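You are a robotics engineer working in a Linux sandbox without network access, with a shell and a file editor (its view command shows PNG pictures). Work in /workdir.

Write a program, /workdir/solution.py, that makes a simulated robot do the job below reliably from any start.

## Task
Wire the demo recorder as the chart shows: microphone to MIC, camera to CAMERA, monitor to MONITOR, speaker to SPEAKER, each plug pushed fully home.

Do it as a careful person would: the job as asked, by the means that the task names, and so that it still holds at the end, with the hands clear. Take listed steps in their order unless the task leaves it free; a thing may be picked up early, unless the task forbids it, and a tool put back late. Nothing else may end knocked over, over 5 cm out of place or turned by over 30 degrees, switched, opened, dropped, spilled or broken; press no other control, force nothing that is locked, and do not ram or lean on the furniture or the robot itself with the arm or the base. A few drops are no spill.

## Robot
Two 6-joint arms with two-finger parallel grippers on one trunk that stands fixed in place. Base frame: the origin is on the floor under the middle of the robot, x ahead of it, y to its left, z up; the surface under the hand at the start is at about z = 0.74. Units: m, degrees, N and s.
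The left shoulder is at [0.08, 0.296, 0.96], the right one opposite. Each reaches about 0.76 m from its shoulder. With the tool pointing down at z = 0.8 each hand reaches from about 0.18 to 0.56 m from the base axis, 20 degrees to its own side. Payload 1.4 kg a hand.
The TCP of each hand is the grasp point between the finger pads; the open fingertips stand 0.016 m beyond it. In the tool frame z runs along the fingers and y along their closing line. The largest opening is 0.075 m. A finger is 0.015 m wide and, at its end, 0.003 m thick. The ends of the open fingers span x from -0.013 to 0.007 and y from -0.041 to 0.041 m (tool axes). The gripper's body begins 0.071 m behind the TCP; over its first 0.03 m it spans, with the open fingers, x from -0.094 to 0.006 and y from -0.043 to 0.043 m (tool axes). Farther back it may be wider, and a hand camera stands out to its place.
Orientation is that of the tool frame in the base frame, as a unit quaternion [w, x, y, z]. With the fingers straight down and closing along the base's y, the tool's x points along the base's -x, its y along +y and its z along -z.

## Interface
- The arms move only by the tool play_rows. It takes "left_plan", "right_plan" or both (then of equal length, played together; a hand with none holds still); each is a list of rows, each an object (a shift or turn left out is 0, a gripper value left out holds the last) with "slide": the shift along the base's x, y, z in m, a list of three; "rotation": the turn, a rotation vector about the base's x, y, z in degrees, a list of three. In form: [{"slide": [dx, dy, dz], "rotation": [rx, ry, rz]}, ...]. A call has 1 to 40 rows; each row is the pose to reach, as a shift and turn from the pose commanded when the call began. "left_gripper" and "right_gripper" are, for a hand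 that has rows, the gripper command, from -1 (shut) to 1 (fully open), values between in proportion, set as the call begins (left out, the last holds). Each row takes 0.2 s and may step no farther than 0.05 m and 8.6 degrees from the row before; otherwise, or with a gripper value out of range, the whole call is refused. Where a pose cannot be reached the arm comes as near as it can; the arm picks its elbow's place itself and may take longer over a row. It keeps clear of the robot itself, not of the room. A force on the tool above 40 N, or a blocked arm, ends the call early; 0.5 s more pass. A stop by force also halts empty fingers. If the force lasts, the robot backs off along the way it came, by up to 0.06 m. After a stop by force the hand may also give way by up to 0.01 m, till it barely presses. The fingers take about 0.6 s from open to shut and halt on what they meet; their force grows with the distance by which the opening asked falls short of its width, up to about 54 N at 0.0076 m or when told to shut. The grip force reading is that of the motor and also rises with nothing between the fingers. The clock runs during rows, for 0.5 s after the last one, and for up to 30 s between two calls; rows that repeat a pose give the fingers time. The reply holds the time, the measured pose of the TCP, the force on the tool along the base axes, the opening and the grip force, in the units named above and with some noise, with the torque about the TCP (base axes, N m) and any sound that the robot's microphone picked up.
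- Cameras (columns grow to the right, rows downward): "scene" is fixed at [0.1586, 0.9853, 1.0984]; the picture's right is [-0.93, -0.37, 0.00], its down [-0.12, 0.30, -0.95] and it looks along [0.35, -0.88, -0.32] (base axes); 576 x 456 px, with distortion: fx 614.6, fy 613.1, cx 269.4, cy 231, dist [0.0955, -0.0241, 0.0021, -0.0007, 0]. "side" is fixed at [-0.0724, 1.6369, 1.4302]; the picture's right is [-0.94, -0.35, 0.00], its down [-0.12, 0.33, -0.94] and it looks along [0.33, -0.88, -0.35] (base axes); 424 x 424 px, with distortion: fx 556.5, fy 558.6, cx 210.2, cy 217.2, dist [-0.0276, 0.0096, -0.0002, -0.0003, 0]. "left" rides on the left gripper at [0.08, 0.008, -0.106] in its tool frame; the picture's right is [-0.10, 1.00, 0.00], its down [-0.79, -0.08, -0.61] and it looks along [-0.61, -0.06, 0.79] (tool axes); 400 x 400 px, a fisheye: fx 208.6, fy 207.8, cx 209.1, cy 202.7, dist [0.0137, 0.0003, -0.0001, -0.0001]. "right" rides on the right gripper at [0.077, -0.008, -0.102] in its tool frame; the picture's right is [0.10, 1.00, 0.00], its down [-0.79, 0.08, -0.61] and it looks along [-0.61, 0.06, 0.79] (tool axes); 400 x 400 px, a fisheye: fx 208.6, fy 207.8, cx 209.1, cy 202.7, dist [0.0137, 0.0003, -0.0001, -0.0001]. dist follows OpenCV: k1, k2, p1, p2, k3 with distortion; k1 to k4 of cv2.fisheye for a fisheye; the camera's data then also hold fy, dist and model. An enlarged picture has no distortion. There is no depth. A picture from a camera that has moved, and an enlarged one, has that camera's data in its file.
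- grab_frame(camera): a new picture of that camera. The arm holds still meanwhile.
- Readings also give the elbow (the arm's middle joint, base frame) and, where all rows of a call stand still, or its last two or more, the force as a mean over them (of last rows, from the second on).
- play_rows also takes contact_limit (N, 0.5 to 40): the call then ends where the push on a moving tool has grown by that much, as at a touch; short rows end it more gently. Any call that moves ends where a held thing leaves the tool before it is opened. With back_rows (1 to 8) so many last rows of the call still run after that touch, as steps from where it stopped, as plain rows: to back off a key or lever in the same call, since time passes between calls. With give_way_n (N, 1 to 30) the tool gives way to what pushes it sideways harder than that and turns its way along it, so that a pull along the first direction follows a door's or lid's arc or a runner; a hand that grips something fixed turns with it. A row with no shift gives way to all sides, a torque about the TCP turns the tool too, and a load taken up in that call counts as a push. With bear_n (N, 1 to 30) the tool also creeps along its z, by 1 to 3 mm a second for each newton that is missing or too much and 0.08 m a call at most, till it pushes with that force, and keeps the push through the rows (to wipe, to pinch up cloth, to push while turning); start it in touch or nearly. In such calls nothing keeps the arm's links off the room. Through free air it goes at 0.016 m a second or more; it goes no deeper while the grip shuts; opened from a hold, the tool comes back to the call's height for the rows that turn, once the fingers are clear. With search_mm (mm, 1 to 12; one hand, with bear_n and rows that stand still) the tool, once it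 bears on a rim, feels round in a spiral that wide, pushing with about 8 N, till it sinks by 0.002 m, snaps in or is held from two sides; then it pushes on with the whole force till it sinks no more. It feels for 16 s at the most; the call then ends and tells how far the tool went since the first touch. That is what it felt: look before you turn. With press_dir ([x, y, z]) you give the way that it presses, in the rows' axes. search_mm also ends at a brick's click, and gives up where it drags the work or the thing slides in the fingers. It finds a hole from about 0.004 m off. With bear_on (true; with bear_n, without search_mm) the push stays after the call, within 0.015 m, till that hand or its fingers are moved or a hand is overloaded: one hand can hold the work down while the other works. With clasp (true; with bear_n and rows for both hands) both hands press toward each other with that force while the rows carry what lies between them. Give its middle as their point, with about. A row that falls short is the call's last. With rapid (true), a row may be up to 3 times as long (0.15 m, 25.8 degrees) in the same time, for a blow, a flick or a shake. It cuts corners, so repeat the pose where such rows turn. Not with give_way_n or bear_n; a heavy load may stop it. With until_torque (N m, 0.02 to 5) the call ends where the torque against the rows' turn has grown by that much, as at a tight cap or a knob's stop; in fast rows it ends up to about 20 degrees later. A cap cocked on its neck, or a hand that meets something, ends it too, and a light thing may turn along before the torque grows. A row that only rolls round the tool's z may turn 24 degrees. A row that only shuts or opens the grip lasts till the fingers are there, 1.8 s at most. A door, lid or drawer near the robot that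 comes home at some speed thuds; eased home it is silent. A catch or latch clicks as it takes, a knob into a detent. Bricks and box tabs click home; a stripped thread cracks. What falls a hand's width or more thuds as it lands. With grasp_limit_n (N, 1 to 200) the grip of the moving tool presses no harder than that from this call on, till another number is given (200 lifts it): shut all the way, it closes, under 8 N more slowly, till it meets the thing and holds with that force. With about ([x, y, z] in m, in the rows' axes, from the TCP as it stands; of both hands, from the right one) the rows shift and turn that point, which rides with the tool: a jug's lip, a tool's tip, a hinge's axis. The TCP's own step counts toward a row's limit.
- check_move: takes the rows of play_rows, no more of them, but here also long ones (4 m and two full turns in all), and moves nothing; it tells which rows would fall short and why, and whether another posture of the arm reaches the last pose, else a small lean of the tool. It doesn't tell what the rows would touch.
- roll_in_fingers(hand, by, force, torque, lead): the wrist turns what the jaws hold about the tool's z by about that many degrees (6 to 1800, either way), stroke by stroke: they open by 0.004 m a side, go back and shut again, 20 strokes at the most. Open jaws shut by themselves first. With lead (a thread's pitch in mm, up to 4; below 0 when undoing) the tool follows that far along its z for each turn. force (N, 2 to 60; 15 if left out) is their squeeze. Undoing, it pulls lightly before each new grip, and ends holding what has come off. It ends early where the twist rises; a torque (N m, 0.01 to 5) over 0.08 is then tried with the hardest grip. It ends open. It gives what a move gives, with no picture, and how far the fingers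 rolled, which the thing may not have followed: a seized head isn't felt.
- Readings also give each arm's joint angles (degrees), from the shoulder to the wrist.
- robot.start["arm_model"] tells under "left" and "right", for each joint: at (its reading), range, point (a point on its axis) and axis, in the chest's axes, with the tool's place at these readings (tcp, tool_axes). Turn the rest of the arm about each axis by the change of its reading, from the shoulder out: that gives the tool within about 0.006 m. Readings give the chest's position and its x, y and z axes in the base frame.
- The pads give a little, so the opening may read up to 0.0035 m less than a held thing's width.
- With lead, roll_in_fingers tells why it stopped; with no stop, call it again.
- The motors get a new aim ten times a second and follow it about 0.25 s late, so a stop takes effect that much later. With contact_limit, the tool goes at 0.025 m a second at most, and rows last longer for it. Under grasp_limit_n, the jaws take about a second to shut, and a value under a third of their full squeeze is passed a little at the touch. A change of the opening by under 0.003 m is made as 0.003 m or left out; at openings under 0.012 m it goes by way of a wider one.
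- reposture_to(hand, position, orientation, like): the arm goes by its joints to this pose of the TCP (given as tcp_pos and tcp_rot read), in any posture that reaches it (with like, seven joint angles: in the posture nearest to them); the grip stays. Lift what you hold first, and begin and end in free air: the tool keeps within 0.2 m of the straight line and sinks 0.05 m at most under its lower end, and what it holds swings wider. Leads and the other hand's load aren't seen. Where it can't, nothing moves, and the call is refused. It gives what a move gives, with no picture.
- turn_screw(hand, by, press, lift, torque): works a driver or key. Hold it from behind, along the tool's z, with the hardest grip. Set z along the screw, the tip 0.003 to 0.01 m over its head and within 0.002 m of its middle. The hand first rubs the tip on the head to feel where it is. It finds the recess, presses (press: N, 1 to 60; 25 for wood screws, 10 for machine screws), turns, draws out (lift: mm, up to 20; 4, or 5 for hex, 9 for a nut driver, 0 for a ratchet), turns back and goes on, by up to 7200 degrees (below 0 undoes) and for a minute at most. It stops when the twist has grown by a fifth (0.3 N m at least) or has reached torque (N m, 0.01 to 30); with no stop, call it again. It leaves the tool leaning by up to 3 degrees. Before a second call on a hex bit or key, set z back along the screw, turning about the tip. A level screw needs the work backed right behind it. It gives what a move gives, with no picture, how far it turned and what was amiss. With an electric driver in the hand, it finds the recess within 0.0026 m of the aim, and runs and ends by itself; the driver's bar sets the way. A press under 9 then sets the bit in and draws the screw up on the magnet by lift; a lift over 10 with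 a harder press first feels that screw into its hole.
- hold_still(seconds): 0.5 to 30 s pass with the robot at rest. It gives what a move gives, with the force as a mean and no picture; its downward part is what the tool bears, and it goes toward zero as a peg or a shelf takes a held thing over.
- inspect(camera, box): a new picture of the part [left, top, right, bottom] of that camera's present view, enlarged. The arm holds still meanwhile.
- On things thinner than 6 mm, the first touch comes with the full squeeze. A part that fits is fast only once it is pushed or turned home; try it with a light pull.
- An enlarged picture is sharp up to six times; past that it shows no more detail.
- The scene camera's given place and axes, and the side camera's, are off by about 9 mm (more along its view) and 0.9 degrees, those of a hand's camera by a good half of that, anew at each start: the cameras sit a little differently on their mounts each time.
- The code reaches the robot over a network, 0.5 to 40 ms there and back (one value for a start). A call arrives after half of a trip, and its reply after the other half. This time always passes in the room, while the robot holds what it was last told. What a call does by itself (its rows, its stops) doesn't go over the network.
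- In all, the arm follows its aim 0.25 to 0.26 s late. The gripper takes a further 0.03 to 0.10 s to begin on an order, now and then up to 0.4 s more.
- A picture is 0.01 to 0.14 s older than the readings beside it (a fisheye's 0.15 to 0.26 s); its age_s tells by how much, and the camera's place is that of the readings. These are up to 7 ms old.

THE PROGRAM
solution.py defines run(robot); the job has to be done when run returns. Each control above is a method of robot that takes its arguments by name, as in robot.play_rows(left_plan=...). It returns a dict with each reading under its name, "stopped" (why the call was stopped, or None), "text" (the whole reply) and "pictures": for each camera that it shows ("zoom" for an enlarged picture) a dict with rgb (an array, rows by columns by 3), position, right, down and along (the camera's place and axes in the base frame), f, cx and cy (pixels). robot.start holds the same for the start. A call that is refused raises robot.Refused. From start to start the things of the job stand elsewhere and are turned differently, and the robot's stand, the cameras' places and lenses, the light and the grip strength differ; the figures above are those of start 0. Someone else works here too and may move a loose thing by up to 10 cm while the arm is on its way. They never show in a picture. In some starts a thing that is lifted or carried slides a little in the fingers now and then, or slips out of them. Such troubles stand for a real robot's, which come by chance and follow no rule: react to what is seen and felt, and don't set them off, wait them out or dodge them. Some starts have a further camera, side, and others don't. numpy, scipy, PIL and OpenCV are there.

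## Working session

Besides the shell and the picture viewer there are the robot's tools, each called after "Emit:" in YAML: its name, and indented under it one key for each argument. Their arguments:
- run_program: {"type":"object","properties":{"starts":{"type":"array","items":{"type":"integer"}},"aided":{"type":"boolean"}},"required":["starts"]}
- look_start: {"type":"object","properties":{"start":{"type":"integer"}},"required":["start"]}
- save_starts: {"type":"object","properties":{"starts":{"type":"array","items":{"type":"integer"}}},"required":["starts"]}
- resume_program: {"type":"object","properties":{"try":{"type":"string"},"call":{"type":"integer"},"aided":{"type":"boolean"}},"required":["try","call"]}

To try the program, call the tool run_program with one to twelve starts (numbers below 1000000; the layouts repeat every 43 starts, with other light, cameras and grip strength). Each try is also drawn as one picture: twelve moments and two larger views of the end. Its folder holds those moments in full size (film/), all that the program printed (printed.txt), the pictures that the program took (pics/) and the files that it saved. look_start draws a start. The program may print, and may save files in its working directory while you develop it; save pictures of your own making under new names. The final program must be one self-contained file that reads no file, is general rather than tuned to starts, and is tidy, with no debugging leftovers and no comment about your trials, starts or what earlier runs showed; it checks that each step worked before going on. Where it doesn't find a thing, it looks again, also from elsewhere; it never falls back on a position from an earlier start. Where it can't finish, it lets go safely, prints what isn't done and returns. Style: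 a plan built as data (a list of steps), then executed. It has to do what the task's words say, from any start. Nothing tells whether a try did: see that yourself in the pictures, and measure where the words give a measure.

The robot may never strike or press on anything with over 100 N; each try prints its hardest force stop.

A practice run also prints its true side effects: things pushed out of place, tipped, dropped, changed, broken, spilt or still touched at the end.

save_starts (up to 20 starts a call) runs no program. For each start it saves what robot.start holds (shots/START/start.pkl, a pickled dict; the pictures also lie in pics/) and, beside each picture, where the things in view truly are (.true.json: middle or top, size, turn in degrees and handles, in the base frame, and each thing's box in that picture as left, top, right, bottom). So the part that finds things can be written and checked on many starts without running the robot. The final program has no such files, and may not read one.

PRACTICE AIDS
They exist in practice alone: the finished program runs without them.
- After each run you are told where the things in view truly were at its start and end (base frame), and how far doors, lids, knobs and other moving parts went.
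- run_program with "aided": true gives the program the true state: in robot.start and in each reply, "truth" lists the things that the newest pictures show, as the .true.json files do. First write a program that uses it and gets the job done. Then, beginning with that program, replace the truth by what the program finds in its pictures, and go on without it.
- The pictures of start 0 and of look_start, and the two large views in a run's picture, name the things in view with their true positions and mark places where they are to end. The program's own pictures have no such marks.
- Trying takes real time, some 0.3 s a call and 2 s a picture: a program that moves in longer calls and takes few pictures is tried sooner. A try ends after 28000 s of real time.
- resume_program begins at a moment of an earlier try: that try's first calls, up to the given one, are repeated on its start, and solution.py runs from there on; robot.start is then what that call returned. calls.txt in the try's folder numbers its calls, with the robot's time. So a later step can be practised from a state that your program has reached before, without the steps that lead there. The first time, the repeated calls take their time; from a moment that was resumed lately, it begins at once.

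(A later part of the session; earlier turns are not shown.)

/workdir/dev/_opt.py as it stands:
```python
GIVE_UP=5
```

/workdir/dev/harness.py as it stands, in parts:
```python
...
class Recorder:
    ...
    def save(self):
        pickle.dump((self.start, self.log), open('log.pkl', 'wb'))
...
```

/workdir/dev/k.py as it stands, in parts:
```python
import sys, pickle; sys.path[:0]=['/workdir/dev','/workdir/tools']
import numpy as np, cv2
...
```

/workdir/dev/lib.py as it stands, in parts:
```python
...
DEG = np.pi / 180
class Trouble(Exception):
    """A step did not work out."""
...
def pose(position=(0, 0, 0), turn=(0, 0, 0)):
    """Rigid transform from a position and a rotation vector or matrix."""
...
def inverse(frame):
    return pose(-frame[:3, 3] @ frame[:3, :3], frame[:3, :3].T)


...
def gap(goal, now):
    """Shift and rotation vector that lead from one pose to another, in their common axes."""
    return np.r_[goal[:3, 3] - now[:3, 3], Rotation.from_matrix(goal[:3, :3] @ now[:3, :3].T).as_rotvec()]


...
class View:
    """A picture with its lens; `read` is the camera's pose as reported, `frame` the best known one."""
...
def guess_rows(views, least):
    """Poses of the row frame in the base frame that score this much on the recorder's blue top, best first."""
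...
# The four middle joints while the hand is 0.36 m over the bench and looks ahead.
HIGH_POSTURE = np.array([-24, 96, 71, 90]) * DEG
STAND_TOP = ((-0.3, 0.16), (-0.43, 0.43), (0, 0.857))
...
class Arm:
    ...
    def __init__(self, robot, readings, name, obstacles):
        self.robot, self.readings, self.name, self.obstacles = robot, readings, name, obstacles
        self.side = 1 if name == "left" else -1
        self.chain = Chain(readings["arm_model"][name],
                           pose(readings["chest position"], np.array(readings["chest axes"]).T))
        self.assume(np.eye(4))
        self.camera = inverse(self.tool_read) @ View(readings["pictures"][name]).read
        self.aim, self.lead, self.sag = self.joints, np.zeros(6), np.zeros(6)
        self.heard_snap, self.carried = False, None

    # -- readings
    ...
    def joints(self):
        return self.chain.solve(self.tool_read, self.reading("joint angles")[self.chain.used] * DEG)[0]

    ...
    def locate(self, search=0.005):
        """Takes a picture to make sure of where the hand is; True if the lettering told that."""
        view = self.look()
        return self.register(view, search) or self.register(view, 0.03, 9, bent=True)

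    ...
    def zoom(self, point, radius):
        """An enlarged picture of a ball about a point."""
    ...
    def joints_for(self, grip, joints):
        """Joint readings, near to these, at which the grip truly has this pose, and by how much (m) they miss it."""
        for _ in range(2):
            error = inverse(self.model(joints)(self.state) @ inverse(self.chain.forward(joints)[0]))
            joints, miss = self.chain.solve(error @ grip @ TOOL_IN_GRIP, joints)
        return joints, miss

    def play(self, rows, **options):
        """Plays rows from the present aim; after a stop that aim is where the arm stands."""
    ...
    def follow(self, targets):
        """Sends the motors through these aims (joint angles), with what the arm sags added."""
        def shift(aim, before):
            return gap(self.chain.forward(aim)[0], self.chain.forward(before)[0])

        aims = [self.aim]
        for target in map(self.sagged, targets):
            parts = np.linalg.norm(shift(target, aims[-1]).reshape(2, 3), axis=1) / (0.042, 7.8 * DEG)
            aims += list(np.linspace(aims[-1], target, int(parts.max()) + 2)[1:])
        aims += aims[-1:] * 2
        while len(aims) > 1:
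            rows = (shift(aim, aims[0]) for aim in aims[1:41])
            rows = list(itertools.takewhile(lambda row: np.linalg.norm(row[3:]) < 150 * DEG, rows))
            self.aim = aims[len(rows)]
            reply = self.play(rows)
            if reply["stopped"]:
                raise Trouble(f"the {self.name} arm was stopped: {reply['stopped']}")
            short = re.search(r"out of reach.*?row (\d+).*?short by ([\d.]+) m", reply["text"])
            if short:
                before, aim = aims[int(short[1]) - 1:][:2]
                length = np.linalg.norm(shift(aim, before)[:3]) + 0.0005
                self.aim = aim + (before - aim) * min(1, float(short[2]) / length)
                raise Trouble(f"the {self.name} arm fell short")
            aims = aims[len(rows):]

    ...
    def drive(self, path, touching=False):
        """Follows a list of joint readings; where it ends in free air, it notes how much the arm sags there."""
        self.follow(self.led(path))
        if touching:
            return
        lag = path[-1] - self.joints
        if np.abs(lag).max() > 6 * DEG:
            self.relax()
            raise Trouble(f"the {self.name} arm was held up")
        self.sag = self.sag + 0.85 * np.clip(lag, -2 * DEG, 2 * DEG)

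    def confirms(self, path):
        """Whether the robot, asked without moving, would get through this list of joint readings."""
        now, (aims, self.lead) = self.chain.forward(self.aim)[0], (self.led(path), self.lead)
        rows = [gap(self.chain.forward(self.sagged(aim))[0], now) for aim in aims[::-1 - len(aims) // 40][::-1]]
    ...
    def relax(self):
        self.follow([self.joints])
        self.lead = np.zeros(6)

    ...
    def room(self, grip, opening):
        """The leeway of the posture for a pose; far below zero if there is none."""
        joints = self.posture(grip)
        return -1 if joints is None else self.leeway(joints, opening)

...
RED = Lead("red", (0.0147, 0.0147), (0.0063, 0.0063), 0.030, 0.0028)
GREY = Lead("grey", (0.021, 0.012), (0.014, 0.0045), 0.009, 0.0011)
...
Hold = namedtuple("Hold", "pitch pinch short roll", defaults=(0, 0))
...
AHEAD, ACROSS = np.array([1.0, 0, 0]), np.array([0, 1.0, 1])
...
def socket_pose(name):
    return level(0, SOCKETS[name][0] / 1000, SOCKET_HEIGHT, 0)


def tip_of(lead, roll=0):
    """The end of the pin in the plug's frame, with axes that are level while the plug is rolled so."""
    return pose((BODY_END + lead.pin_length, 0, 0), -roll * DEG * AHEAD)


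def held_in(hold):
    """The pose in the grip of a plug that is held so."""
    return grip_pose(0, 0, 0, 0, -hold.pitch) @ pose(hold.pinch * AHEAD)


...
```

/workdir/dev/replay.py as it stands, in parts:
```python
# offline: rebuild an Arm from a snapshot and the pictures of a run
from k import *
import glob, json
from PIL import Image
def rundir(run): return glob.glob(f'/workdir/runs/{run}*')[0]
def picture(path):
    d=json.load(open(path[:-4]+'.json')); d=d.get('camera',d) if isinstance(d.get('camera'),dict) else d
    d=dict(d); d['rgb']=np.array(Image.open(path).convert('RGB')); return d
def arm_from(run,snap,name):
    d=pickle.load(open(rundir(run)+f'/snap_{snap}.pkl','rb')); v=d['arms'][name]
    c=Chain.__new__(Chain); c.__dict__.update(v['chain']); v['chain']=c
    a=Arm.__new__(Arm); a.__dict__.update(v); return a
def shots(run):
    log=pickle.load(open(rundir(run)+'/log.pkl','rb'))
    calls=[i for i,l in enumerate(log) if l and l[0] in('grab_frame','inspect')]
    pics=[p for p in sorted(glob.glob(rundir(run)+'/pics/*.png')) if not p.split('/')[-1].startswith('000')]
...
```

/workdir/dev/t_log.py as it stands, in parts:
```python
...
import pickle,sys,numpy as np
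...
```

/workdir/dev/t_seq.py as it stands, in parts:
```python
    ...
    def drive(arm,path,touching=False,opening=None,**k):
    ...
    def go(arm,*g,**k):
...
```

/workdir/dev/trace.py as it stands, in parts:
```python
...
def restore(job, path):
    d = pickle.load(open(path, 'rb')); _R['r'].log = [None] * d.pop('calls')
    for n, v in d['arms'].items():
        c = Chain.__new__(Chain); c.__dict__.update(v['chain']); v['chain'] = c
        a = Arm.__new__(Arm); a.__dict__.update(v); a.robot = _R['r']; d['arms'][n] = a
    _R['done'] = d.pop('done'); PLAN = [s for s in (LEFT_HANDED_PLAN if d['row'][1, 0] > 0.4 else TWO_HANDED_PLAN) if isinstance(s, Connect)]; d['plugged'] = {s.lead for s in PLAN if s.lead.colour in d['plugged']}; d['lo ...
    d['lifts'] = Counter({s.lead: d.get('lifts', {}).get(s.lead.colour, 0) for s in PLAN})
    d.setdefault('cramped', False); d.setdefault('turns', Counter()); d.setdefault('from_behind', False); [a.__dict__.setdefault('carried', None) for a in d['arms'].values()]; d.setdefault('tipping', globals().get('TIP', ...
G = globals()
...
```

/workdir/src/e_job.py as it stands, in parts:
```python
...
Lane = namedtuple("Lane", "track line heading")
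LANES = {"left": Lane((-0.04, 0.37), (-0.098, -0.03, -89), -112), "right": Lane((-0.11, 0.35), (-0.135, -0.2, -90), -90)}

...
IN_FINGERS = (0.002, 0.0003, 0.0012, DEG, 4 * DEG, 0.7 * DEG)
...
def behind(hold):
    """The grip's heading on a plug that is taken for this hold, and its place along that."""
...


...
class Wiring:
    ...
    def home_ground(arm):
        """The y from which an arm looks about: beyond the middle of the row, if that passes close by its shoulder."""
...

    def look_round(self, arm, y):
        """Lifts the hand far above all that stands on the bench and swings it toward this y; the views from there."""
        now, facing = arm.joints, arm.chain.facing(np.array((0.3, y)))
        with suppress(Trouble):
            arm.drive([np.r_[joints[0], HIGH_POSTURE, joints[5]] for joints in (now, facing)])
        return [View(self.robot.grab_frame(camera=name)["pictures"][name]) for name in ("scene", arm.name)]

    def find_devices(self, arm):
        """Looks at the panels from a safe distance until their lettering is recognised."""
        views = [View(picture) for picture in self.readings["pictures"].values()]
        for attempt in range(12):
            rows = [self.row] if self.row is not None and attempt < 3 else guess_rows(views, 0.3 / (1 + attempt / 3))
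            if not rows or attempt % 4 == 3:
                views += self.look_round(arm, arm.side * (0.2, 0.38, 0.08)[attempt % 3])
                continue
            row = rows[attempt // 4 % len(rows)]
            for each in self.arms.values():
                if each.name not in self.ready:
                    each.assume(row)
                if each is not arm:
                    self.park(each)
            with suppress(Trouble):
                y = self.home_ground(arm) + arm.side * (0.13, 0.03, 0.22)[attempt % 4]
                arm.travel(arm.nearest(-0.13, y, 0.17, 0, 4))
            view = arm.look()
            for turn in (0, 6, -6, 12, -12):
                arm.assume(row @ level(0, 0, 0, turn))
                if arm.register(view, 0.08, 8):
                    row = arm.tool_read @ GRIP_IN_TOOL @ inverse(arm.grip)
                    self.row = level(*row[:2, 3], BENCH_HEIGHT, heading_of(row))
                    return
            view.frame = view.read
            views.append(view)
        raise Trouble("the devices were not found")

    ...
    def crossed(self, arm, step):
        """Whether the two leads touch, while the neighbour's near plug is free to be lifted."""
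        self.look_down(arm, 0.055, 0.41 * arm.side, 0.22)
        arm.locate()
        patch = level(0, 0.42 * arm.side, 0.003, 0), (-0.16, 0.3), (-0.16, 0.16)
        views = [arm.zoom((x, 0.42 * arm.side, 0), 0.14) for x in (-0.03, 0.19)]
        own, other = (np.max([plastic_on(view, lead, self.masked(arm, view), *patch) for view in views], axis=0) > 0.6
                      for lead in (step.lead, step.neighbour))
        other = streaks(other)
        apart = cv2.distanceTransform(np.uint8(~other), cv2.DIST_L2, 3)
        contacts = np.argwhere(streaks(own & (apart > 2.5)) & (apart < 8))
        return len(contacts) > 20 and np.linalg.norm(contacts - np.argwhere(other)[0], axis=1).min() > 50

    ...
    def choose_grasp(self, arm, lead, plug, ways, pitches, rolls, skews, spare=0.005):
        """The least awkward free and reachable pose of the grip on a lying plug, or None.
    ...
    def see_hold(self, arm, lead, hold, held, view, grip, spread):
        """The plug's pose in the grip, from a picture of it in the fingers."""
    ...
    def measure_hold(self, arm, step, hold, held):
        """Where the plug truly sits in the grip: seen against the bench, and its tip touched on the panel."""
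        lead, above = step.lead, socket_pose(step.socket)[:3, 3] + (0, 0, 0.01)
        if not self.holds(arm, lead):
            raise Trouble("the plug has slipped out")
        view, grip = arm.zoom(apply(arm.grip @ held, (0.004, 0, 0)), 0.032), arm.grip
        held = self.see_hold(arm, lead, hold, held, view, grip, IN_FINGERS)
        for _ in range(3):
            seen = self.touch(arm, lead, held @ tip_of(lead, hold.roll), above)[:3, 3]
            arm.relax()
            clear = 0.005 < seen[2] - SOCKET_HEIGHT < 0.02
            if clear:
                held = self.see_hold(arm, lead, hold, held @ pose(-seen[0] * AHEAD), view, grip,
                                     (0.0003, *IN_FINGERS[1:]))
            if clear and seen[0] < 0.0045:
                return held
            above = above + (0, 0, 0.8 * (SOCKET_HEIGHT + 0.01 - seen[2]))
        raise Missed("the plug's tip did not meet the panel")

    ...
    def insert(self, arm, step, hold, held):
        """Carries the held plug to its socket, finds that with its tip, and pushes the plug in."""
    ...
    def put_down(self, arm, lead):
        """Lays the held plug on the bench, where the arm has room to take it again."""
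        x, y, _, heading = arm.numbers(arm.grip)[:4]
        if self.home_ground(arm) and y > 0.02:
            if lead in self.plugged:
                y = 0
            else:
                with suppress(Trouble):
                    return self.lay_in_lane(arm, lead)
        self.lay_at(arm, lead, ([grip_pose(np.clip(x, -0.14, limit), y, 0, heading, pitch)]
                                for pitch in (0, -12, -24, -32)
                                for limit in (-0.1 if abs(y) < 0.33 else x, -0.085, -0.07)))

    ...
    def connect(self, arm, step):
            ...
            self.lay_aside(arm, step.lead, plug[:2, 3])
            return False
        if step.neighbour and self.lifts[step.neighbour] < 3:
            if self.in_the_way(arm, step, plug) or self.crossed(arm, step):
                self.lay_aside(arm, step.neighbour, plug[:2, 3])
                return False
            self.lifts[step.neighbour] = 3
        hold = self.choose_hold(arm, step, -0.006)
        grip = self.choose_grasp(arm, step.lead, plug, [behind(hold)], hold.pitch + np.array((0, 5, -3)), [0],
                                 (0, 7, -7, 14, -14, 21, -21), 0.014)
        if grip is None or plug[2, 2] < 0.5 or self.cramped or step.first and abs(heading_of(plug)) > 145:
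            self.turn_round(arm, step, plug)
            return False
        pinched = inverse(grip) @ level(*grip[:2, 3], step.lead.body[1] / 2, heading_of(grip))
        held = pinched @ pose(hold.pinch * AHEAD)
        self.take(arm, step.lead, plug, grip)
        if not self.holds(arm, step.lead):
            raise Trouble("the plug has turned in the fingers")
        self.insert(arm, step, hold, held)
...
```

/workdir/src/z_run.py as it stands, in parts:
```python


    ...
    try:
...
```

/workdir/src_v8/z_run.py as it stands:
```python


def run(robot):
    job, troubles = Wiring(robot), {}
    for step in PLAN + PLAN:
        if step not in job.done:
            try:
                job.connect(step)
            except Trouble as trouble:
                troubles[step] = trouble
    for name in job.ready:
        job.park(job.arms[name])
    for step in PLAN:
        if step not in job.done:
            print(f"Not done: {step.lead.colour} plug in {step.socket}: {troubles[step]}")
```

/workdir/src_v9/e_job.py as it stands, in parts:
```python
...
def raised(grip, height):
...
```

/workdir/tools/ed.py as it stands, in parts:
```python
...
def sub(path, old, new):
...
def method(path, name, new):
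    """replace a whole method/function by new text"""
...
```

```bash
cd /workdir/dev; cat t_at.py; OMP_NUM_THREADS=1 python3 t_log.py 047_start58 686 699 | grep -v check| cut -c1-200;  OMP_NUM_THREADS=1 python3 t_at.py 047_start58 SPEAKER left 672 673 676 690 691 694 695 696 | cut -c1-200
```

```text
# t_at.py RUN SNAP ARM calls... : leeway parts at logged calls
from replay import *
run,snap,name=sys.argv[1:4]
arm=arm_from(run,snap,name); log,pics=shots(run)
def S(T): 
    h,d,r=Rotation.from_matrix(T[:3,:3]).as_euler('ZYX',degrees=True); return '(%d %d %d|%d %d %d)'%(*np.round(T[:3,3]*1000),round(h),round(-d),round(r))
print('offsets',(arm.state[OFFSETS]/DEG).round(1),'stand',(arm.state[STAND]*[1e3,1e3,1e3,57,57,57]).round(1),'sag',(arm.state[SAG]/DEG).round(2),'mount',(arm.state[MOUNT][:3]*1e3).round(1))
for call in map(int,sys.argv[4:]):
    for i in range(call):
        if log[i] and log[i][0]=='play_rows': arm.readings.update(log[i][2])
    joints=arm.joints; arm.carried=None
    tool,true,sag=(arm.chain.forward(joints+o)[0] for o in (0,arm.state[OFFSETS],arm.state[OFFSETS]+arm.state[SAG]*arm.chain.load(joints)))
    hand,camera=hand_points(round(arm.opening,3)),apply(arm.camera,[(0,0,-0.02)])
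    print(call,S(arm.grip),(joints/DEG).round(),'lee %.0f clear %.0f'%(1e3*arm.leeway(joints,arm.opening),1e3*arm.clearance(arm.grip,arm.opening)),arm.reading('force'))
    for f in (tool,true,sag):
        print('    hand %.0f all %.0f cam %.0f'%(1e3*distance_to([STAND_TOP],apply(f,hand[hand[:,0]<0.05])),1e3*distance_to([STAND_TOP],apply(f,hand)),1e3*distance_to([STAND_TOP],apply(f,camera))-16),'lens',(apply(f,arm.camera[:3,3])*1e3).round(),'wrist',(apply(f,WRIST)*1e3).round())
    print('    axes pts',(arm.chain.forward(joints)[1]*1e3).round().tolist())
690 17 [  62.7  -25.3 -101.3] [ -5.6 -18.9  44.3] -> [655.9  48.4 787.9] [ 28.8  76.1   0.   35.7  30.6 124.4  48.8] [ 2. -0.  2.] 0.0281
691 4 [0. 0. 0.] [0. 0. 0.] -> [654.5  49.2 779.1] [ 28.9  77.4   0.   34.9  30.9 124.8  49. ] [-9.  6.  1.] 0.0371
692 grab_frame
693 inspect
695 7 [ -0.   -5.8 -27.8] [-1.7 -0.2 -0.2] -> [656.8  46.4 760.6] [ 28.9  78.9   0.   36.6  26.5 124.7  49.9] [2. 0. 1.] 0.0371
696 4 [0. 0. 0.] [0. 0. 0.] -> [660.7  43.5 764.4] [ 29.   78.9   0.   36.5  25.4 124.9  50.1] [-0.  1.  2.] 0.0
698 7 [13.4  2.4 82.9] [-1. -3. -0.] -> [659.4  48.  803.2] [ 28.8  75.1   0.   34.8  31.5 124.9  50. ] [-1. -0. -2.] 0.0
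699 grab_frame
offsets [ 0.  -0.1  0.1 -2.2 -1.  -0.8] stand [ -9.6  98.3  -1.4   0.1  -0.9 -11.6] sag [ 0.    0.05  0.03  0.4   1.36 -0.  ] mount [-1.8  0.3 -4.2]
672 (-1 -412 23|-17 16 -10) [ 29.  76.  41.  27. 124.  48.] lee 36 clear 54 [-4.2  2.3  1.8]
    hand 317 all 317 cam 332 lens [527.  -2. 781.] wrist [553.  25. 915.]
    hand 318 all 318 cam 337 lens [531.  -5. 783.] wrist [555.  24. 917.]
    hand 316 all 316 cam 332 lens [527.  -3. 775.] wrist [554.  25. 909.]
    axes pts [[60.0, 300.0, 919.0], [77.0, 290.0, 960.0], [301.0, 167.0, 1026.0], [517.0, 48.0, 972.0], [584.0, 11.0, 936.0], [581.0, 35.0, 889.0]]
673 (-1 -412 23|-17 16 -10) [ 29.  76.  40.  27. 124.  48.] lee 36 clear 52 [-2.1  1.2  0.2]
    hand 317 all 317 cam 333 lens [527.  -1. 781.] wrist [554.  26. 915.]
    hand 319 all 319 cam 337 lens [532.  -5. 784.] wrist [556.  25. 918.]
    hand 316 all 316 cam 333 lens [528.  -3. 776.] wrist [554.  25. 910.]
    axes pts [[60.0, 300.0, 919.0], [77.0, 290.0, 960.0], [301.0, 167.0, 1026.0], [517.0, 48.0, 972.0], [584.0, 12.0, 937.0], [581.0, 35.0, 889.0]]
676 (7 -423 14|-15 18 -13) [ 28.  78.  39.  22. 123.  48.] lee 34 clear 54 [-5.5  2.   1.4]
    hand 319 all 319 cam 346 lens [540.  -4. 766.] wrist [560.  28. 901.]
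    hand 320 all 320 cam 350 lens [545.  -7. 769.] wrist [562.  27. 904.]
    hand 318 all 318 cam 346 lens [540.  -6. 761.] wrist [560.  28. 895.]
    axes pts [[60.0, 300.0, 919.0], [77.0, 290.0, 960.0], [305.0, 168.0, 1015.0], [520.0, 51.0, 955.0], [589.0, 14.0, 924.0], [589.0, 37.0, 876.0]]
690 (3 -417 41|-15 17 -11) [ 29.  76.  36.  31. 124.  49.] lee 27 clear 62 [ 2.5 -0.5  1.8]
    hand 325 all 325 cam 340 lens [534.  -5. 797.] wrist [558.  24. 932.]
    hand 326 all 326 cam 344 lens [539.  -8. 800.] wrist [560.  23. 934.]
    hand 324 all 324 cam 340 lens [535.  -6. 792.] wrist [559.  23. 926.]
    axes pts [[60.0, 300.0, 919.0], [77.0, 290.0, 960.0], [302.0, 167.0, 1023.0], [521.0, 47.0, 988.0], [588.0, 10.0, 953.0], [586.0, 34.0, 906.0]]
691 (3 -416 32|-15 17 -10) [ 29.  77.  35.  31. 125.  49.] lee 26 clear 57 [-9.1  6.4  1.4]
    hand 322 all 322 cam 339 lens [533.  -4. 789.] wrist [558.  23. 923.]
    hand 324 all 324 cam 343 lens [538.  -8. 791.] wrist [560.  22. 926.]
    hand 322 all 322 cam 339 lens [534.  -6. 783.] wrist [559.  22. 918.]
    axes pts [[60.0, 300.0, 919.0], [77.0, 290.0, 960.0], [303.0, 166.0, 1018.0], [521.0, 45.0, 980.0], [588.0, 9.0, 945.0], [585.0, 33.0, 898.0]]
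694 (3 -416 32|-15 17 -10) [ 29.  77.  35.  31. 125.  49.] lee 26 clear 57 [-9.1  6.4  1.4]
    hand 322 all 322 cam 339 lens [533.  -4. 789.] wrist [558.  23. 923.]
    hand 324 all 324 cam 343 lens [538.  -8. 791.] wrist [560.  22. 926.]
    hand 322 all 322 cam 339 lens [534.  -6. 783.] wrist [559.  22. 918.]
    axes pts [[60.0, 300.0, 919.0], [77.0, 290.0, 960.0], [303.0, 166.0, 1018.0], [521.0, 45.0, 980.0], [588.0, 9.0, 945.0], [585.0, 33.0, 898.0]]
695 (3 -419 14|-14 17 -12) [ 29.  79.  37.  26. 125.  50.] lee 29 clear 54 [2.  0.2 1.4]
    hand 317 all 317 cam 342 lens [536.  -8. 769.] wrist [557.  22. 903.]
    hand 319 all 319 cam 346 lens [540. -11. 772.] wrist [559.  21. 906.]
    hand 317 all 317 cam 341 lens [536. -10. 764.] wrist [558.  22. 898.]
    axes pts [[60.0, 300.0, 919.0], [77.0, 290.0, 960.0], [304.0, 165.0, 1011.0], [520.0, 45.0, 959.0], [587.0, 8.0, 925.0], [585.0, 32.0, 878.0]]
696 (3 -424 18|-14 18 -13) [ 29.  79.  36.  25. 125.  50.] lee 29 clear 62 [-0.5  0.8  1.6]
    hand 318 all 318 cam 345 lens [540. -11. 771.] wrist [558.  21. 905.]
    hand 319 all 319 cam 350 lens [544. -15. 773.] wrist [560.  20. 908.]
    hand 317 all 317 cam 345 lens [540. -13. 765.] wrist [559.  20. 900.]
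    axes pts [[60.0, 300.0, 919.0], [77.0, 290.0, 960.0], [304.0, 164.0, 1011.0], [520.0, 44.0, 960.0], [588.0, 7.0, 928.0], [587.0, 30.0, 880.0]]
```

```bash
cd /workdir; for s in 58 101 125 96; do echo "== $s"; grep "LAG\|== step\|stopped\|out of reach" runs/047_start$s/trace.txt | grep -v '!!' | sed 's/\[play_rows\]//; s/left hand out of reach, approached as far as the arm can//; s/survey.look_down.travel.drive/look/' | cut -c1-125 | head -24; done
```

```text
== 58
  36 == step fetch_red
 101 == step microphone
 175     stopped in row 6 (left hand): the arm was blocked (hand on something outside); the commanded pose is now the measure
 177     stopped in row 8 (left hand): the force on the tool passed its limit at 40 N (the readings are from after the stop);
 179     stopped in row 9 (left hand): the force on the tool passed its limit at 40 N (the readings are from after the stop);
 181     stopped in row 9 (left hand): the arm was blocked (hand on something outside); the commanded pose is now the measure
 183     stopped in row 9 (left hand): the force on the tool passed its limit at 40 N (the readings are from after the stop);
 245 == step MIC
 320 == step fetch_grey
 360 == step camera
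 426     heard: snap | stopped in row 5 (left hand): the arm was blocked; the commanded pose is now the measured one
 445 == step CAMERA
 505 == step fetch_black
 552 == step MONITOR
 620 == step monitor
 664 == step SPEAKER
 665   LAG look [ 0.   2.  -4.   2.4  0.6 -0.1] [-5.2  2.7  0.5]
 725   LAG carry_out/recover/drive [-0.1  1.6 -4.8  2.3 -0.1 -0. ] [-4.5  1.8  0.2]
 746   LAG look [ 0.2  1.9 -3.7  2.   0.2  0.1] [-1.4  0.1 -3. ]
== 101
  22 == step fetch_red
  85 == step microphone
 151     stopped in row 6 (left hand): the arm was blocked (hand on something outside); the commanded pose is now the measure
 153     stopped in row 9 (left hand): the arm was blocked (hand on something outside); the commanded pose is now the measure
 155     stopped in row 10 (left hand): the arm was blocked (hand on something outside); the commanded pose is now the measur
 157     stopped in row 10 (left hand): the arm was blocked (hand on something outside); the commanded pose is now the measur
 159     stopped in row 10 (left hand): the arm was blocked (hand on something outside); the commanded pose is now the measur
 217 == step MIC
 288 == step fetch_grey
 326 == step camera
 401 == step CAMERA
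 463 == step fetch_black
 470   LAG carry_out/calibrate/travel/drive [-0.  -2.   4.3 -2.4 -0.1  0.1] [-0.7 -5.   0.2]
 473   LAG carry_out/calibrate/travel/drive [ 0.   1.7 -2.8  1.5 -0.1 -0. ] [-3.7 -3.4  1.2]
 481   LAG carry_out/calibrate/travel/drive [ 0.  -1.2  2.5 -1.1  0.7  0.1] [-2.2 -7.1 -0.8]
 518 == step MONITOR
 586 == step monitor
 591   LAG connect/take/travel/drive [ 0.3  1.2 -2.2  2.4  0.3 -0.2] [-0.3 -1.1  2.5]
 644 == step SPEAKER
 645   LAG look [-0.3  1.9 -3.7  2.3  0.1 -0. ] [-8.   4.5 -0.4]
 685   LAG look [ 0.2  1.1 -4.3  2.7 -0.  -0.2] [-7.5  2.8 -1.2]
 697   LAG turn_round/take/travel/drive [-0.1 -1.7  2.7 -1.9  0.1  0.1] [-1.7  2.1  0.9]
 749   LAG look [-0.5 -1.9  3.3 -2.2 -1.2 -0.5] [ 6.8 -3.9  1.2]
 797 == step speaker
== 125
  23 == step fetch_red
  96 == step microphone
 166     stopped in row 6 (left hand): the arm was blocked (hand on something outside); the commanded pose is now the measure
 168     stopped in row 9 (left hand): the arm was blocked (hand on something outside); the commanded pose is now the measure
 170     stopped in row 9 (left hand): the force on the tool passed its limit at 40 N (the readings are from after the stop);
 172     stopped in row 9 (left hand): the arm was blocked (hand on something outside); the commanded pose is now the measure
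 174     stopped in row 10 (left hand): the arm was blocked (hand on something outside); the commanded pose is now the measur
 231 == step MIC
 241   LAG connect/take/travel/drive [ 0.9 -1.9  2.  -2.5  1.4  0.9] [ 0.7 -1.9  2.8]
 250   LAG insert/carry/travel/drive [-1.   2.3 -1.9  2.3 -1.7 -0.8] [-1.1 -0.1  1.7]
 313 == step fetch_grey
 343   LAG fetch/lay_out/go/drive [ 2.1 -2.   2.5 -0.6  0.1  2.3] [ 3.5 -0.6 -1.6]
 348   LAG look [-1.7  2.  -2.2  3.1 -1.5 -1.3] [ 0.8 -0.7 -2.3]
 351 == step camera
 399     : row 6 (row 6: the arm would meet the robot's body; short by 0.008 m and 1.0 degrees)
 438     : row 6 (row 6: the arm would meet the robot's body; short by 0.015 m and 3.0 degrees)
 479     : row 5 (row 5: the arm would meet the robot's body; short by 0.005 m and 1.0 degrees)
 505   LAG recover/lay_out/go/drive [-0.9 -0.8  1.3 -0.7 -3.4 -0.5] [ 2.6 -0.2 -1.3]
 598 == step CAMERA
 608   LAG turn_round/take/travel/drive [ 1.9 -0.8  0.8 -1.   2.3  2.3] [ 0.1 -0.1  0.9]
 629   LAG connect/take/travel/drive [ 1.6 -0.7 -0.1  0.7  2.6  1.2] [-0.3 -1.1  2.2]
 685 == step fetch_black
 697   LAG carry_out/calibrate/travel/drive [ 0.1 -1.6  3.4 -2.5  0.3  0.1] [ -3.3 -10.2  -0.7]
 738 == step MONITOR
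== 96
  22 == step fetch_red
  95 == step microphone
 162     stopped in row 6 (left hand): the arm was blocked (hand on something outside); the commanded pose is now the measure
 164     stopped in row 8 (left hand): the force on the tool passed its limit at 40 N (the readings are from after the stop);
 166     stopped in row 8 (left hand): the force on the tool passed its limit at 41 N (the readings are from after the stop);
 168     stopped in row 8 (left hand): the force on the tool passed its limit at 42 N (the readings are from after the stop);
 228 == step MIC
 239   LAG connect/take/travel/drive [ 0.9 -1.   1.4 -2.2  1.1  0.9] [-0.3  0.1  3.3]
 306 == step fetch_grey
 309   LAG look [-0.5  0.5  0.1 -2.3  0.4 -0.8] [0.5 0.4 2.4]
 332   LAG fetch/lay_out/go/drive [ 1.7 -1.9  2.6 -1.4  0.2  1.7] [ 2.6  0.  -0.6]
 337   LAG look [-0.8  2.2 -1.9  2.5 -0.9 -1.1] [ 0.8 -0.1 -2.7]
 340 == step camera
 374     : row 2 (row 2: the arm would meet the robot's body; short by 0.003 m and 7.0 degrees)
 393     : row 2 (row 2: the arm would meet the robot's body; short by 0.003 m and 7.0 degrees)
 412     : row 2 (row 2: the arm would meet the robot's body; short by 0.003 m and 7.0 degrees)
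 429   LAG recover/lay_out/go/drive [ 2.4  2.9 -3.   4.4  0.5  3.1] [ 3.4 -1.2 -1.5]
 432   LAG recover/lay_out/lay_down/drive [ 1.1  0.3 -1.2  3.5  0.2  0.4] [-0.4 -1.  -2. ]
 436   LAG look [-0.7 -2.4  3.1 -4.4  0.8 -0.1] [-2.9 -0.7 -0.3]
 441     : row 1 (row 1: the arm can't take that pose from this posture; short by 0.013 m and 1.0 degrees)
 446   LAG look [ 0.3 -1.1  3.8 -3.   0.6  0.4] [-7.9  3.  -2.7]
 460   LAG connect/take/travel/drive [-0.6  0.1  2.4 -5.1 -1.8 -0.2] [-0.3  1.3  2. ]
 465   LAG connect/take/go/drive [-0.  -0.3  1.  -3.7 -0.2 -0.2] [-1.3  0.9 -1.5]
 466   LAG insert/carry/travel/drive [ 1.3 -0.  -2.9  2.2  1.1  2. ] [ 0.  -1.1  1.4]
```

```bash
cd /workdir; for d in runs/04[567]_start*; do echo "== $d"; awk '/== step/{st=$4} (st=="camera"||st=="CAMERA"||st=="MONITOR") && (/ use /||/took at/||/ hold \(/||/fell short/||/ take \(/ && /q 0.[6-9]/){ if($0~/ hold \(/){ if(h++>0) next } else if ($0~/took at/) {h=0; t=0} else if($0~/ take \(/){ if(t++>0) next}; print st,$0}' $d/trace.txt | grep "^camera" | sed 's/Hold(pitch=//; s/, short=0, roll=0)//; s/!! .*push//; s/fit#[0-9]*//; s/rel.*//' | awk '{$1="";$2="";printf "%s;", $0} END{print ""}' | cut -c1-700; done
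```

```text
== runs/045_start10

== runs/045_start15
  use -15, pinch=0.009 room 8.9;  take (-72.8 17.7 5.9 | 76.2 1.8 0.7) q 0.68;  took at (-75.9 4.4 5.2 | 60.6 15.0 0.0) w 20.2;  hold (7.3 -0.1 2.9 | 0.3 -15.4 -0.1);  the left arm fell short;  use -20, pinch=0.013 room 14.7;  take (-118.4 -441.0 5.9 | -168.8 -1.0 0.3) q 0.76;  took at (-109.8 -441.0 12.9 | -4.0 -17.0 -20.0) w 20.4;  use -20, pinch=0.013 room 15.3;  take (-42.4 -275.6 6.0 | -84.6 -0.6 -0.2) q 0.82;  took at (-42.1 -267.0 7.2 | -76.1 -17.0 0.0) w 20.2;
== runs/045_start39
  use -20, pinch=0.013 room 14.7;  take (-69.7 12.2 6.0 | 69.9 0.5 0.5) q 0.83;  took at (-73.9 -3.0 4.8 | 64.5 20.0 0.0) w 20.3;  hold (12.3 -0.0 6.7 | -0.0 -20.9 0.4);
== runs/046_start53
  use -20, pinch=0.013 room 12.4;  take (-72.2 14.1 5.9 | 71.8 1.2 0.5) q 0.87;  took at (-74.5 -1.4 4.8 | 65.9 20.0 0.0) w 20.5;  hold (12.8 -0.2 7.6 | 2.4 -20.2 -1.2);
== runs/046_start58

== runs/046_start82
  use -20, pinch=0.013 room 14.4;  take (-69.3 13.2 6.0 | 72.6 0.8 0.5) q 0.82;  took at (-72.8 -1.2 4.5 | 66.3 23.0 0.0) w 20.5;  hold (12.4 0.4 7.5 | 2.2 -23.2 -1.1);
== runs/047_start101
  use -17, pinch=0.011 room 13.3;  take (-82.3 24.5 6.0 | 75.2 0.9 0.6) q 0.82;  took at (-85.1 10.8 5.1 | 60.9 17.0 0.0) w 20.3;  hold (9.8 -0.3 5.5 | 0.8 -17.2 -0.3);
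== runs/047_start125
  use -20, pinch=0.013 room 15.1;  take (-61.0 6.5 6.0 | 74.1 0.9 0.5) q 0.84;  took at (-65.3 -8.9 5.2 | 59.1 15.0 -0.0) w 20.5;  hold (14.8 0.2 6.6 | 1.7 -15.6 -0.2);  the left arm fell short;  the left arm fell short;  the left arm fell short;  use -15, pinch=0.009 room 7.2;  take (-63.2 27.2 6.0 | 74.9 0.8 0.5) q 0.85;  took at (-65.0 15.9 5.0 | 68.4 18.0 -0.0) w 20.3;  hold (10.3 -0.2 6.6 | 0.6 -18.1 0.0);
== runs/047_start58
  use -20, pinch=0.013 room 15.3;  take (-78.0 23.5 6.0 | 71.8 0.7 0.5) q 0.83;  took at (-81.6 8.9 4.8 | 65.4 20.0 0.0) w 20.2;  hold (10.3 -0.1 5.3 | -0.3 -20.6 0.2);
== runs/047_start96
  use -20, pinch=0.013 room 12.5;  take (-64.0 3.5 5.9 | 74.3 0.9 0.3) q 0.78;  took at (-68.1 -12.4 5.2 | 61.2 15.0 0.0) w 20.2;  hold (13.2 -0.1 3.8 | -0.2 -6.3 -0.5);  the left arm fell short;  the left arm fell short;  the left arm fell short;  !! carry_out/connect/find_plug/survey/look_down/travel/drive the left arm fell short;  use -17, pinch=0.011 room 10.6;  take (-112.5 -251.4 6.0 | -82.7 -0.3 0.0) q 0.95;  took at (-112.7 -241.2 5.1 | -82.6 17.0 0.0) w 19.8;  use -15, pinch=0.009 room 7.0;  take (-78.6 38.0 5.9 | 77.6 0.1 -0.5) q 0.97;  took at (-79.6 29.5 5.0 | 70.7 18.0 0.0) w 20.5;  hold (6.5 0.2 3.4 | -0.2 -12.5 0.1);  the left arm fell short;  the left arm fell short;  the lef
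```

```bash
cd /workdir; ls runs/047_start58/pics | head -14; python3 - <<'E'
from PIL import Image
import glob
fs=sorted(glob.glob('/workdir/runs/047_start58/pics/*left.png'))[1:5]
ims=[Image.open(f).convert('RGB').rotate(180) for f in fs]
W=sum(i.width for i in ims);H=max(i.height for i in ims)
m=Image.new('RGB',(W,H));x=0
for i in ims: m.paste(i,(x,0));x+=i.width
m.save('/workdir/out/m1.png');print([f[-14:] for f in fs])
E
```

```text
000_left.json
000_left.png
000_right.json
000_right.png
000_scene.json
000_scene.png
000_side.json
000_side.png
002_scene.json
002_scene.png
003_left.json
003_left.png
008_left.json
008_left.png
['s/003_left.png', 's/008_left.png', 's/012_left.png', 's/016_left.png']
```

View /workdir/out/m1.png

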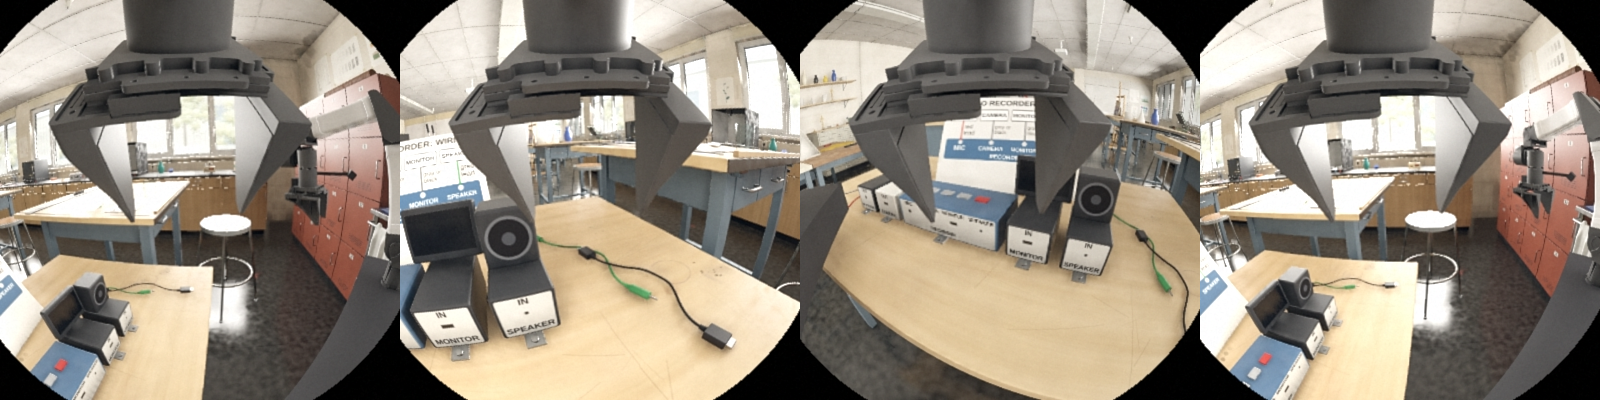

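```bash
cd /workdir; cat > dev/t_room.py <<'E'
# planned vs actual room of holds in turned runs
from replay import *
import re,glob
for d in sorted(glob.glob('/workdir/runs/04[567]_start*')):
    run=d.split('/')[-1]; st=None; o=[]; fresh=False
    for l in open(d+'/trace.txt'):
        if '== step' in l: st=l.split()[3]
        if st not in('microphone','camera','MIC','CAMERA'): continue
        m=re.search(r'use Hold\(pitch=(\S+), pinch=(\S+), short=(\S+), roll=(\S+)\)',l)
        if m: hold=Hold(*map(float,m.groups()))
        if 'took at' in l: fresh=True
        m=re.search(r' hold \((.*)\)',l)
        if m and fresh:
            fresh=False; v=list(map(float,m[1].replace('|','').split()))
            held=pose(np.array(v[:3])/1000,Rotation.from_euler('ZYX',v[3:],degrees=True).as_matrix())
            arm=arm_from(run,st,'left'); lead=RED if st.lower().startswith('mic') else GREY; arm.carried=None
            r=[1e3*arm.room(socket_pose(st)@pose(-0.006*AHEAD)@inverse(h@tip_of(lead,hold.roll)),lead.body[0]) for h in (held_in(hold),held)]
            o.append('%s %d/%d %.0f/%.0f'%(st,hold.pitch,v[4],*r))
        if 'push the left arm fell short' in l: o.append('X')
    print(run,'; '.join(o))
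E
cd dev; OMP_NUM_THREADS=1 python3 t_room.py
```

```text
045_start10 microphone -23/-23 19/16
045_start15 microphone -23/-23 20/17; MIC -15/-18 24/32; camera -15/-15 9/9; X
045_start39 microphone -20/-18 16/10; MIC -15/-18 16/25; camera -20/-20 15/14; CAMERA 0/-1 24/24
046_start53 microphone -23/-23 19/16; MIC -17/-22 18/30; camera -20/-20 12/12; CAMERA 0/0 24/20
046_start58 
046_start82 microphone -20/-19 17/14; MIC -17/-20 20/29; camera -20/-23 15/18; CAMERA 0/-3 25/26
047_start101 microphone -23/-23 23/20; MIC -12/-16 18/26; camera -17/-17 13/14; CAMERA 0/-3 35/35
047_start125 microphone -23/-22 24/20; MIC -15/-14 16/14; camera -20/-15 15/6; X; X; X; camera -15/-18 8/11; CAMERA 0/-4 24/25
047_start58 microphone -23/-22 22/17; MIC -12/-15 17/24; camera -20/-20 15/17; CAMERA 0/-2 34/35
047_start96 microphone -23/-23 20/17; MIC -17/-18 18/17; camera -20/-6 12/-14; X; X; X; camera -15/-12 7/-0; X; X; X
```

```bash
cd /workdir; cat > /tmp/e.py <<'E'
import sys; sys.path.insert(0,'/workdir/tools')
from ed import *
method(J,'look_round','''
    def look_round(self, arm):
        """Lifts the hand far above all that stands on the bench and swings it across; its views on that way."""
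        views = []
        for y in (0.37, 0.24, 0.11):
            facing = arm.chain.facing(np.array((0.3, arm.side * y)))
            with suppress(Trouble):
                arm.drive([np.r_[joints[0], HIGH_POSTURE, joints[5]] for joints in (arm.joints, facing)])
            views.append(View(self.robot.grab_frame(camera=arm.name)["pictures"][arm.name]))
        return views
''')
sub(C,"HIGH_POSTURE = np.array([-24, 96, 71, 90]) * DEG","HIGH_POSTURE = np.array([-14, 86, 81, 90]) * DEG")
sub(J,'''guess_rows(views, 0.3 / (1 + attempt / 3))
            if not rows or attempt % 4 == 3:
                views += self.look_round(arm, arm.side * (0.2, 0.38, 0.08)[attempt % 3])
''','''guess_rows(views, 0.6 / (1 + attempt))
            if not rows or attempt % 4 == 3:
                views += self.look_round(arm)
''')
# sag
sub(C,'''        lag = path[-1] - self.joints
        if np.abs(lag).max() > 6 * DEG:
            self.relax()
            raise Trouble(f"the {self.name} arm was held up")
        self.sag = self.sag + 0.85 * np.clip(lag, -2 * DEG, 2 * DEG)
''','''        lag = path[-1] - self.joints
        if self.adrift:
            self.aim, self.adrift = self.aim - lag, False
        elif np.abs(lag).max() < 7 * DEG:
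            self.sag = self.sag + 0.85 * lag / max(1, np.abs(lag).max() / (3 * DEG))
        else:
            self.relax()
            raise Trouble(f"the {self.name} arm was held up")
''')
sub(C,'''        """Follows a list of joint readings; where it ends in free air, it notes how much the arm sags there."""''',
'''        """Follows a list of joint readings; where it ends in free air, it notes how much the arm sags there.

        A row that fell short leaves the aim `adrift`: it is then only roughly known, and is taken from the joints.
        """''')
sub(C,"self.aim = aim + (before - aim) * min(1, float(short[2]) / length)","self.aim, self.adrift = aim + (before - aim) * min(1, float(short[2]) / length), True")
sub(C,"        self.heard_snap, self.carried = False, None\n","        self.heard_snap, self.adrift, self.carried = False, False, None\n")
sub(C,'''            self.aim, self.lead, self.sag = self.joints, np.zeros(6), np.zeros(6)
        return reply''','''            self.aim, self.lead, self.sag, self.adrift = self.joints, np.zeros(6), np.zeros(6), False
        return reply''')
sub(T,"[a.__dict__.setdefault('carried', None) for a in d['arms'].values()]","[(a.__dict__.setdefault('carried', None), a.__dict__.setdefault('adrift', False)) for a in d['arms'].values()]")
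# settle before a grasp
sub(J,'''        arm.locate()
        view = arm.zoom(plug[:3, 3], 0.04)
''','''        for _ in range(2):
            if np.linalg.norm(gap(raised(grip, 0.03), arm.grip)[:3]) > 0.005:
                arm.go(raised(grip, 0.03))
        arm.locate()
        view = arm.zoom(plug[:3, 3], 0.04)
''')
# steep holds
sub(J,'''        grip = self.choose_grasp(arm, step.lead, plug, [behind(hold)], hold.pitch + np.array((0, 5, -3)), [0],
                                 (0, 7, -7, 14, -14, 21, -21), 0.014)
''','''        pitches = (hold.pitch, hold.pitch - 3) if hold.pitch else (0, 5, -3)
        grip = self.choose_grasp(arm, step.lead, plug, [behind(hold)], pitches, [0], (0, 7, -7, 14, -14, 21, -21), 0.014)
''')
sub(J,'''LANES = {"left": Lane((-0.04, 0.37), (-0.098, -0.03, -89), -112), "right": Lane((-0.11, 0.35), (-0.135, -0.2, -90), -90)}''',
'''LANES = {"left": Lane((-0.04, 0.37), (-0.1, -0.045, -89), -112),
         "right": Lane((-0.11, 0.35), (-0.135, -0.2, -90), -90)}''')
sub(J,'''        held = self.see_hold(arm, lead, hold, held, view, grip, IN_FINGERS)
''','''        held = self.see_hold(arm, lead, hold, held, view, grip, IN_FINGERS)
        planned, room = (arm.room(pose(above - 0.006 * AHEAD) @ inverse(one @ tip_of(lead, hold.roll)), arm.opening)
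                         for one in (held_in(hold), held))
        if room < min(0.009, planned - 0.003):
            raise Trouble("the plug has slid in the fingers")
''')
sub(J,"if self.home_ground(arm) and y > 0.02:\n            if lead in self.plugged:\n                y = 0\n","if self.home_ground(arm) and y > 0:\n            if lead in self.plugged or y < 0.08:\n                y = -0.01\n")
E
python3 /tmp/e.py; grep -n "def put_down" -A14 src/e_job.py; tools/build.sh src/z_run.py; cd dev; OMP_NUM_THREADS=1 timeout 500 python3 t_seq.py 0,2 | cut -c1-200
```

```text
646:    def put_down(self, arm, lead):
647-        """Lays the held plug on the bench, where the arm has room to take it again."""
648-        x, y, _, heading = arm.numbers(arm.grip)[:4]
649-        if self.home_ground(arm) and y > 0:
650-            if lead in self.plugged or y < 0.08:
651-                y = -0.01
652-            else:
653-                with suppress(Trouble):
654-                    return self.lay_in_lane(arm, lead)
655-        self.lay_at(arm, lead, ([grip_pose(np.clip(x, -0.14, limit), y, 0, heading, pitch)]
656-                                for pitch in (0, -12, -24, -32)
657-                                for limit in (-0.1 if abs(y) < 0.33 else x, -0.085, -0.07)))
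658-
659-    def recover(self, arm, step):
660-        """After a mishap: lays down what the hand holds, or leaves it in its socket, and lifts the hand."""
10/0 microphone:-23; camera:-20
15/0 microphone:-23; camera:-20
39/0 microphone:-23; camera:-20
10/1 microphone:-23; camera:-20
15/1 microphone:-23; camera:-20
39/1 microphone:-23; camera:-20
```

```bash
cd /workdir; cat > /tmp/e.py <<'E'
import sys; sys.path.insert(0,'/workdir/tools')
from ed import *
sub(J,'''        planned, room = (arm.room(pose(above - 0.006 * AHEAD) @ inverse(one @ tip_of(lead, hold.roll)), arm.opening)
                         for one in (held_in(hold), held))
''','''        before = socket_pose(step.socket) @ pose(-0.006 * AHEAD) @ inverse(tip_of(lead, hold.roll))
        planned, room = (arm.room(before @ inverse(one), arm.opening) for one in (held_in(hold), held))
''')
E
python3 /tmp/e.py; echo "GIVE_UP=14" > dev/_opt.py; tools/build.sh src/z_run.py dev/_opt.py dev/trace.py; rm -rf src_v11; cp -r src src_v11
```

```text
(no output)
```

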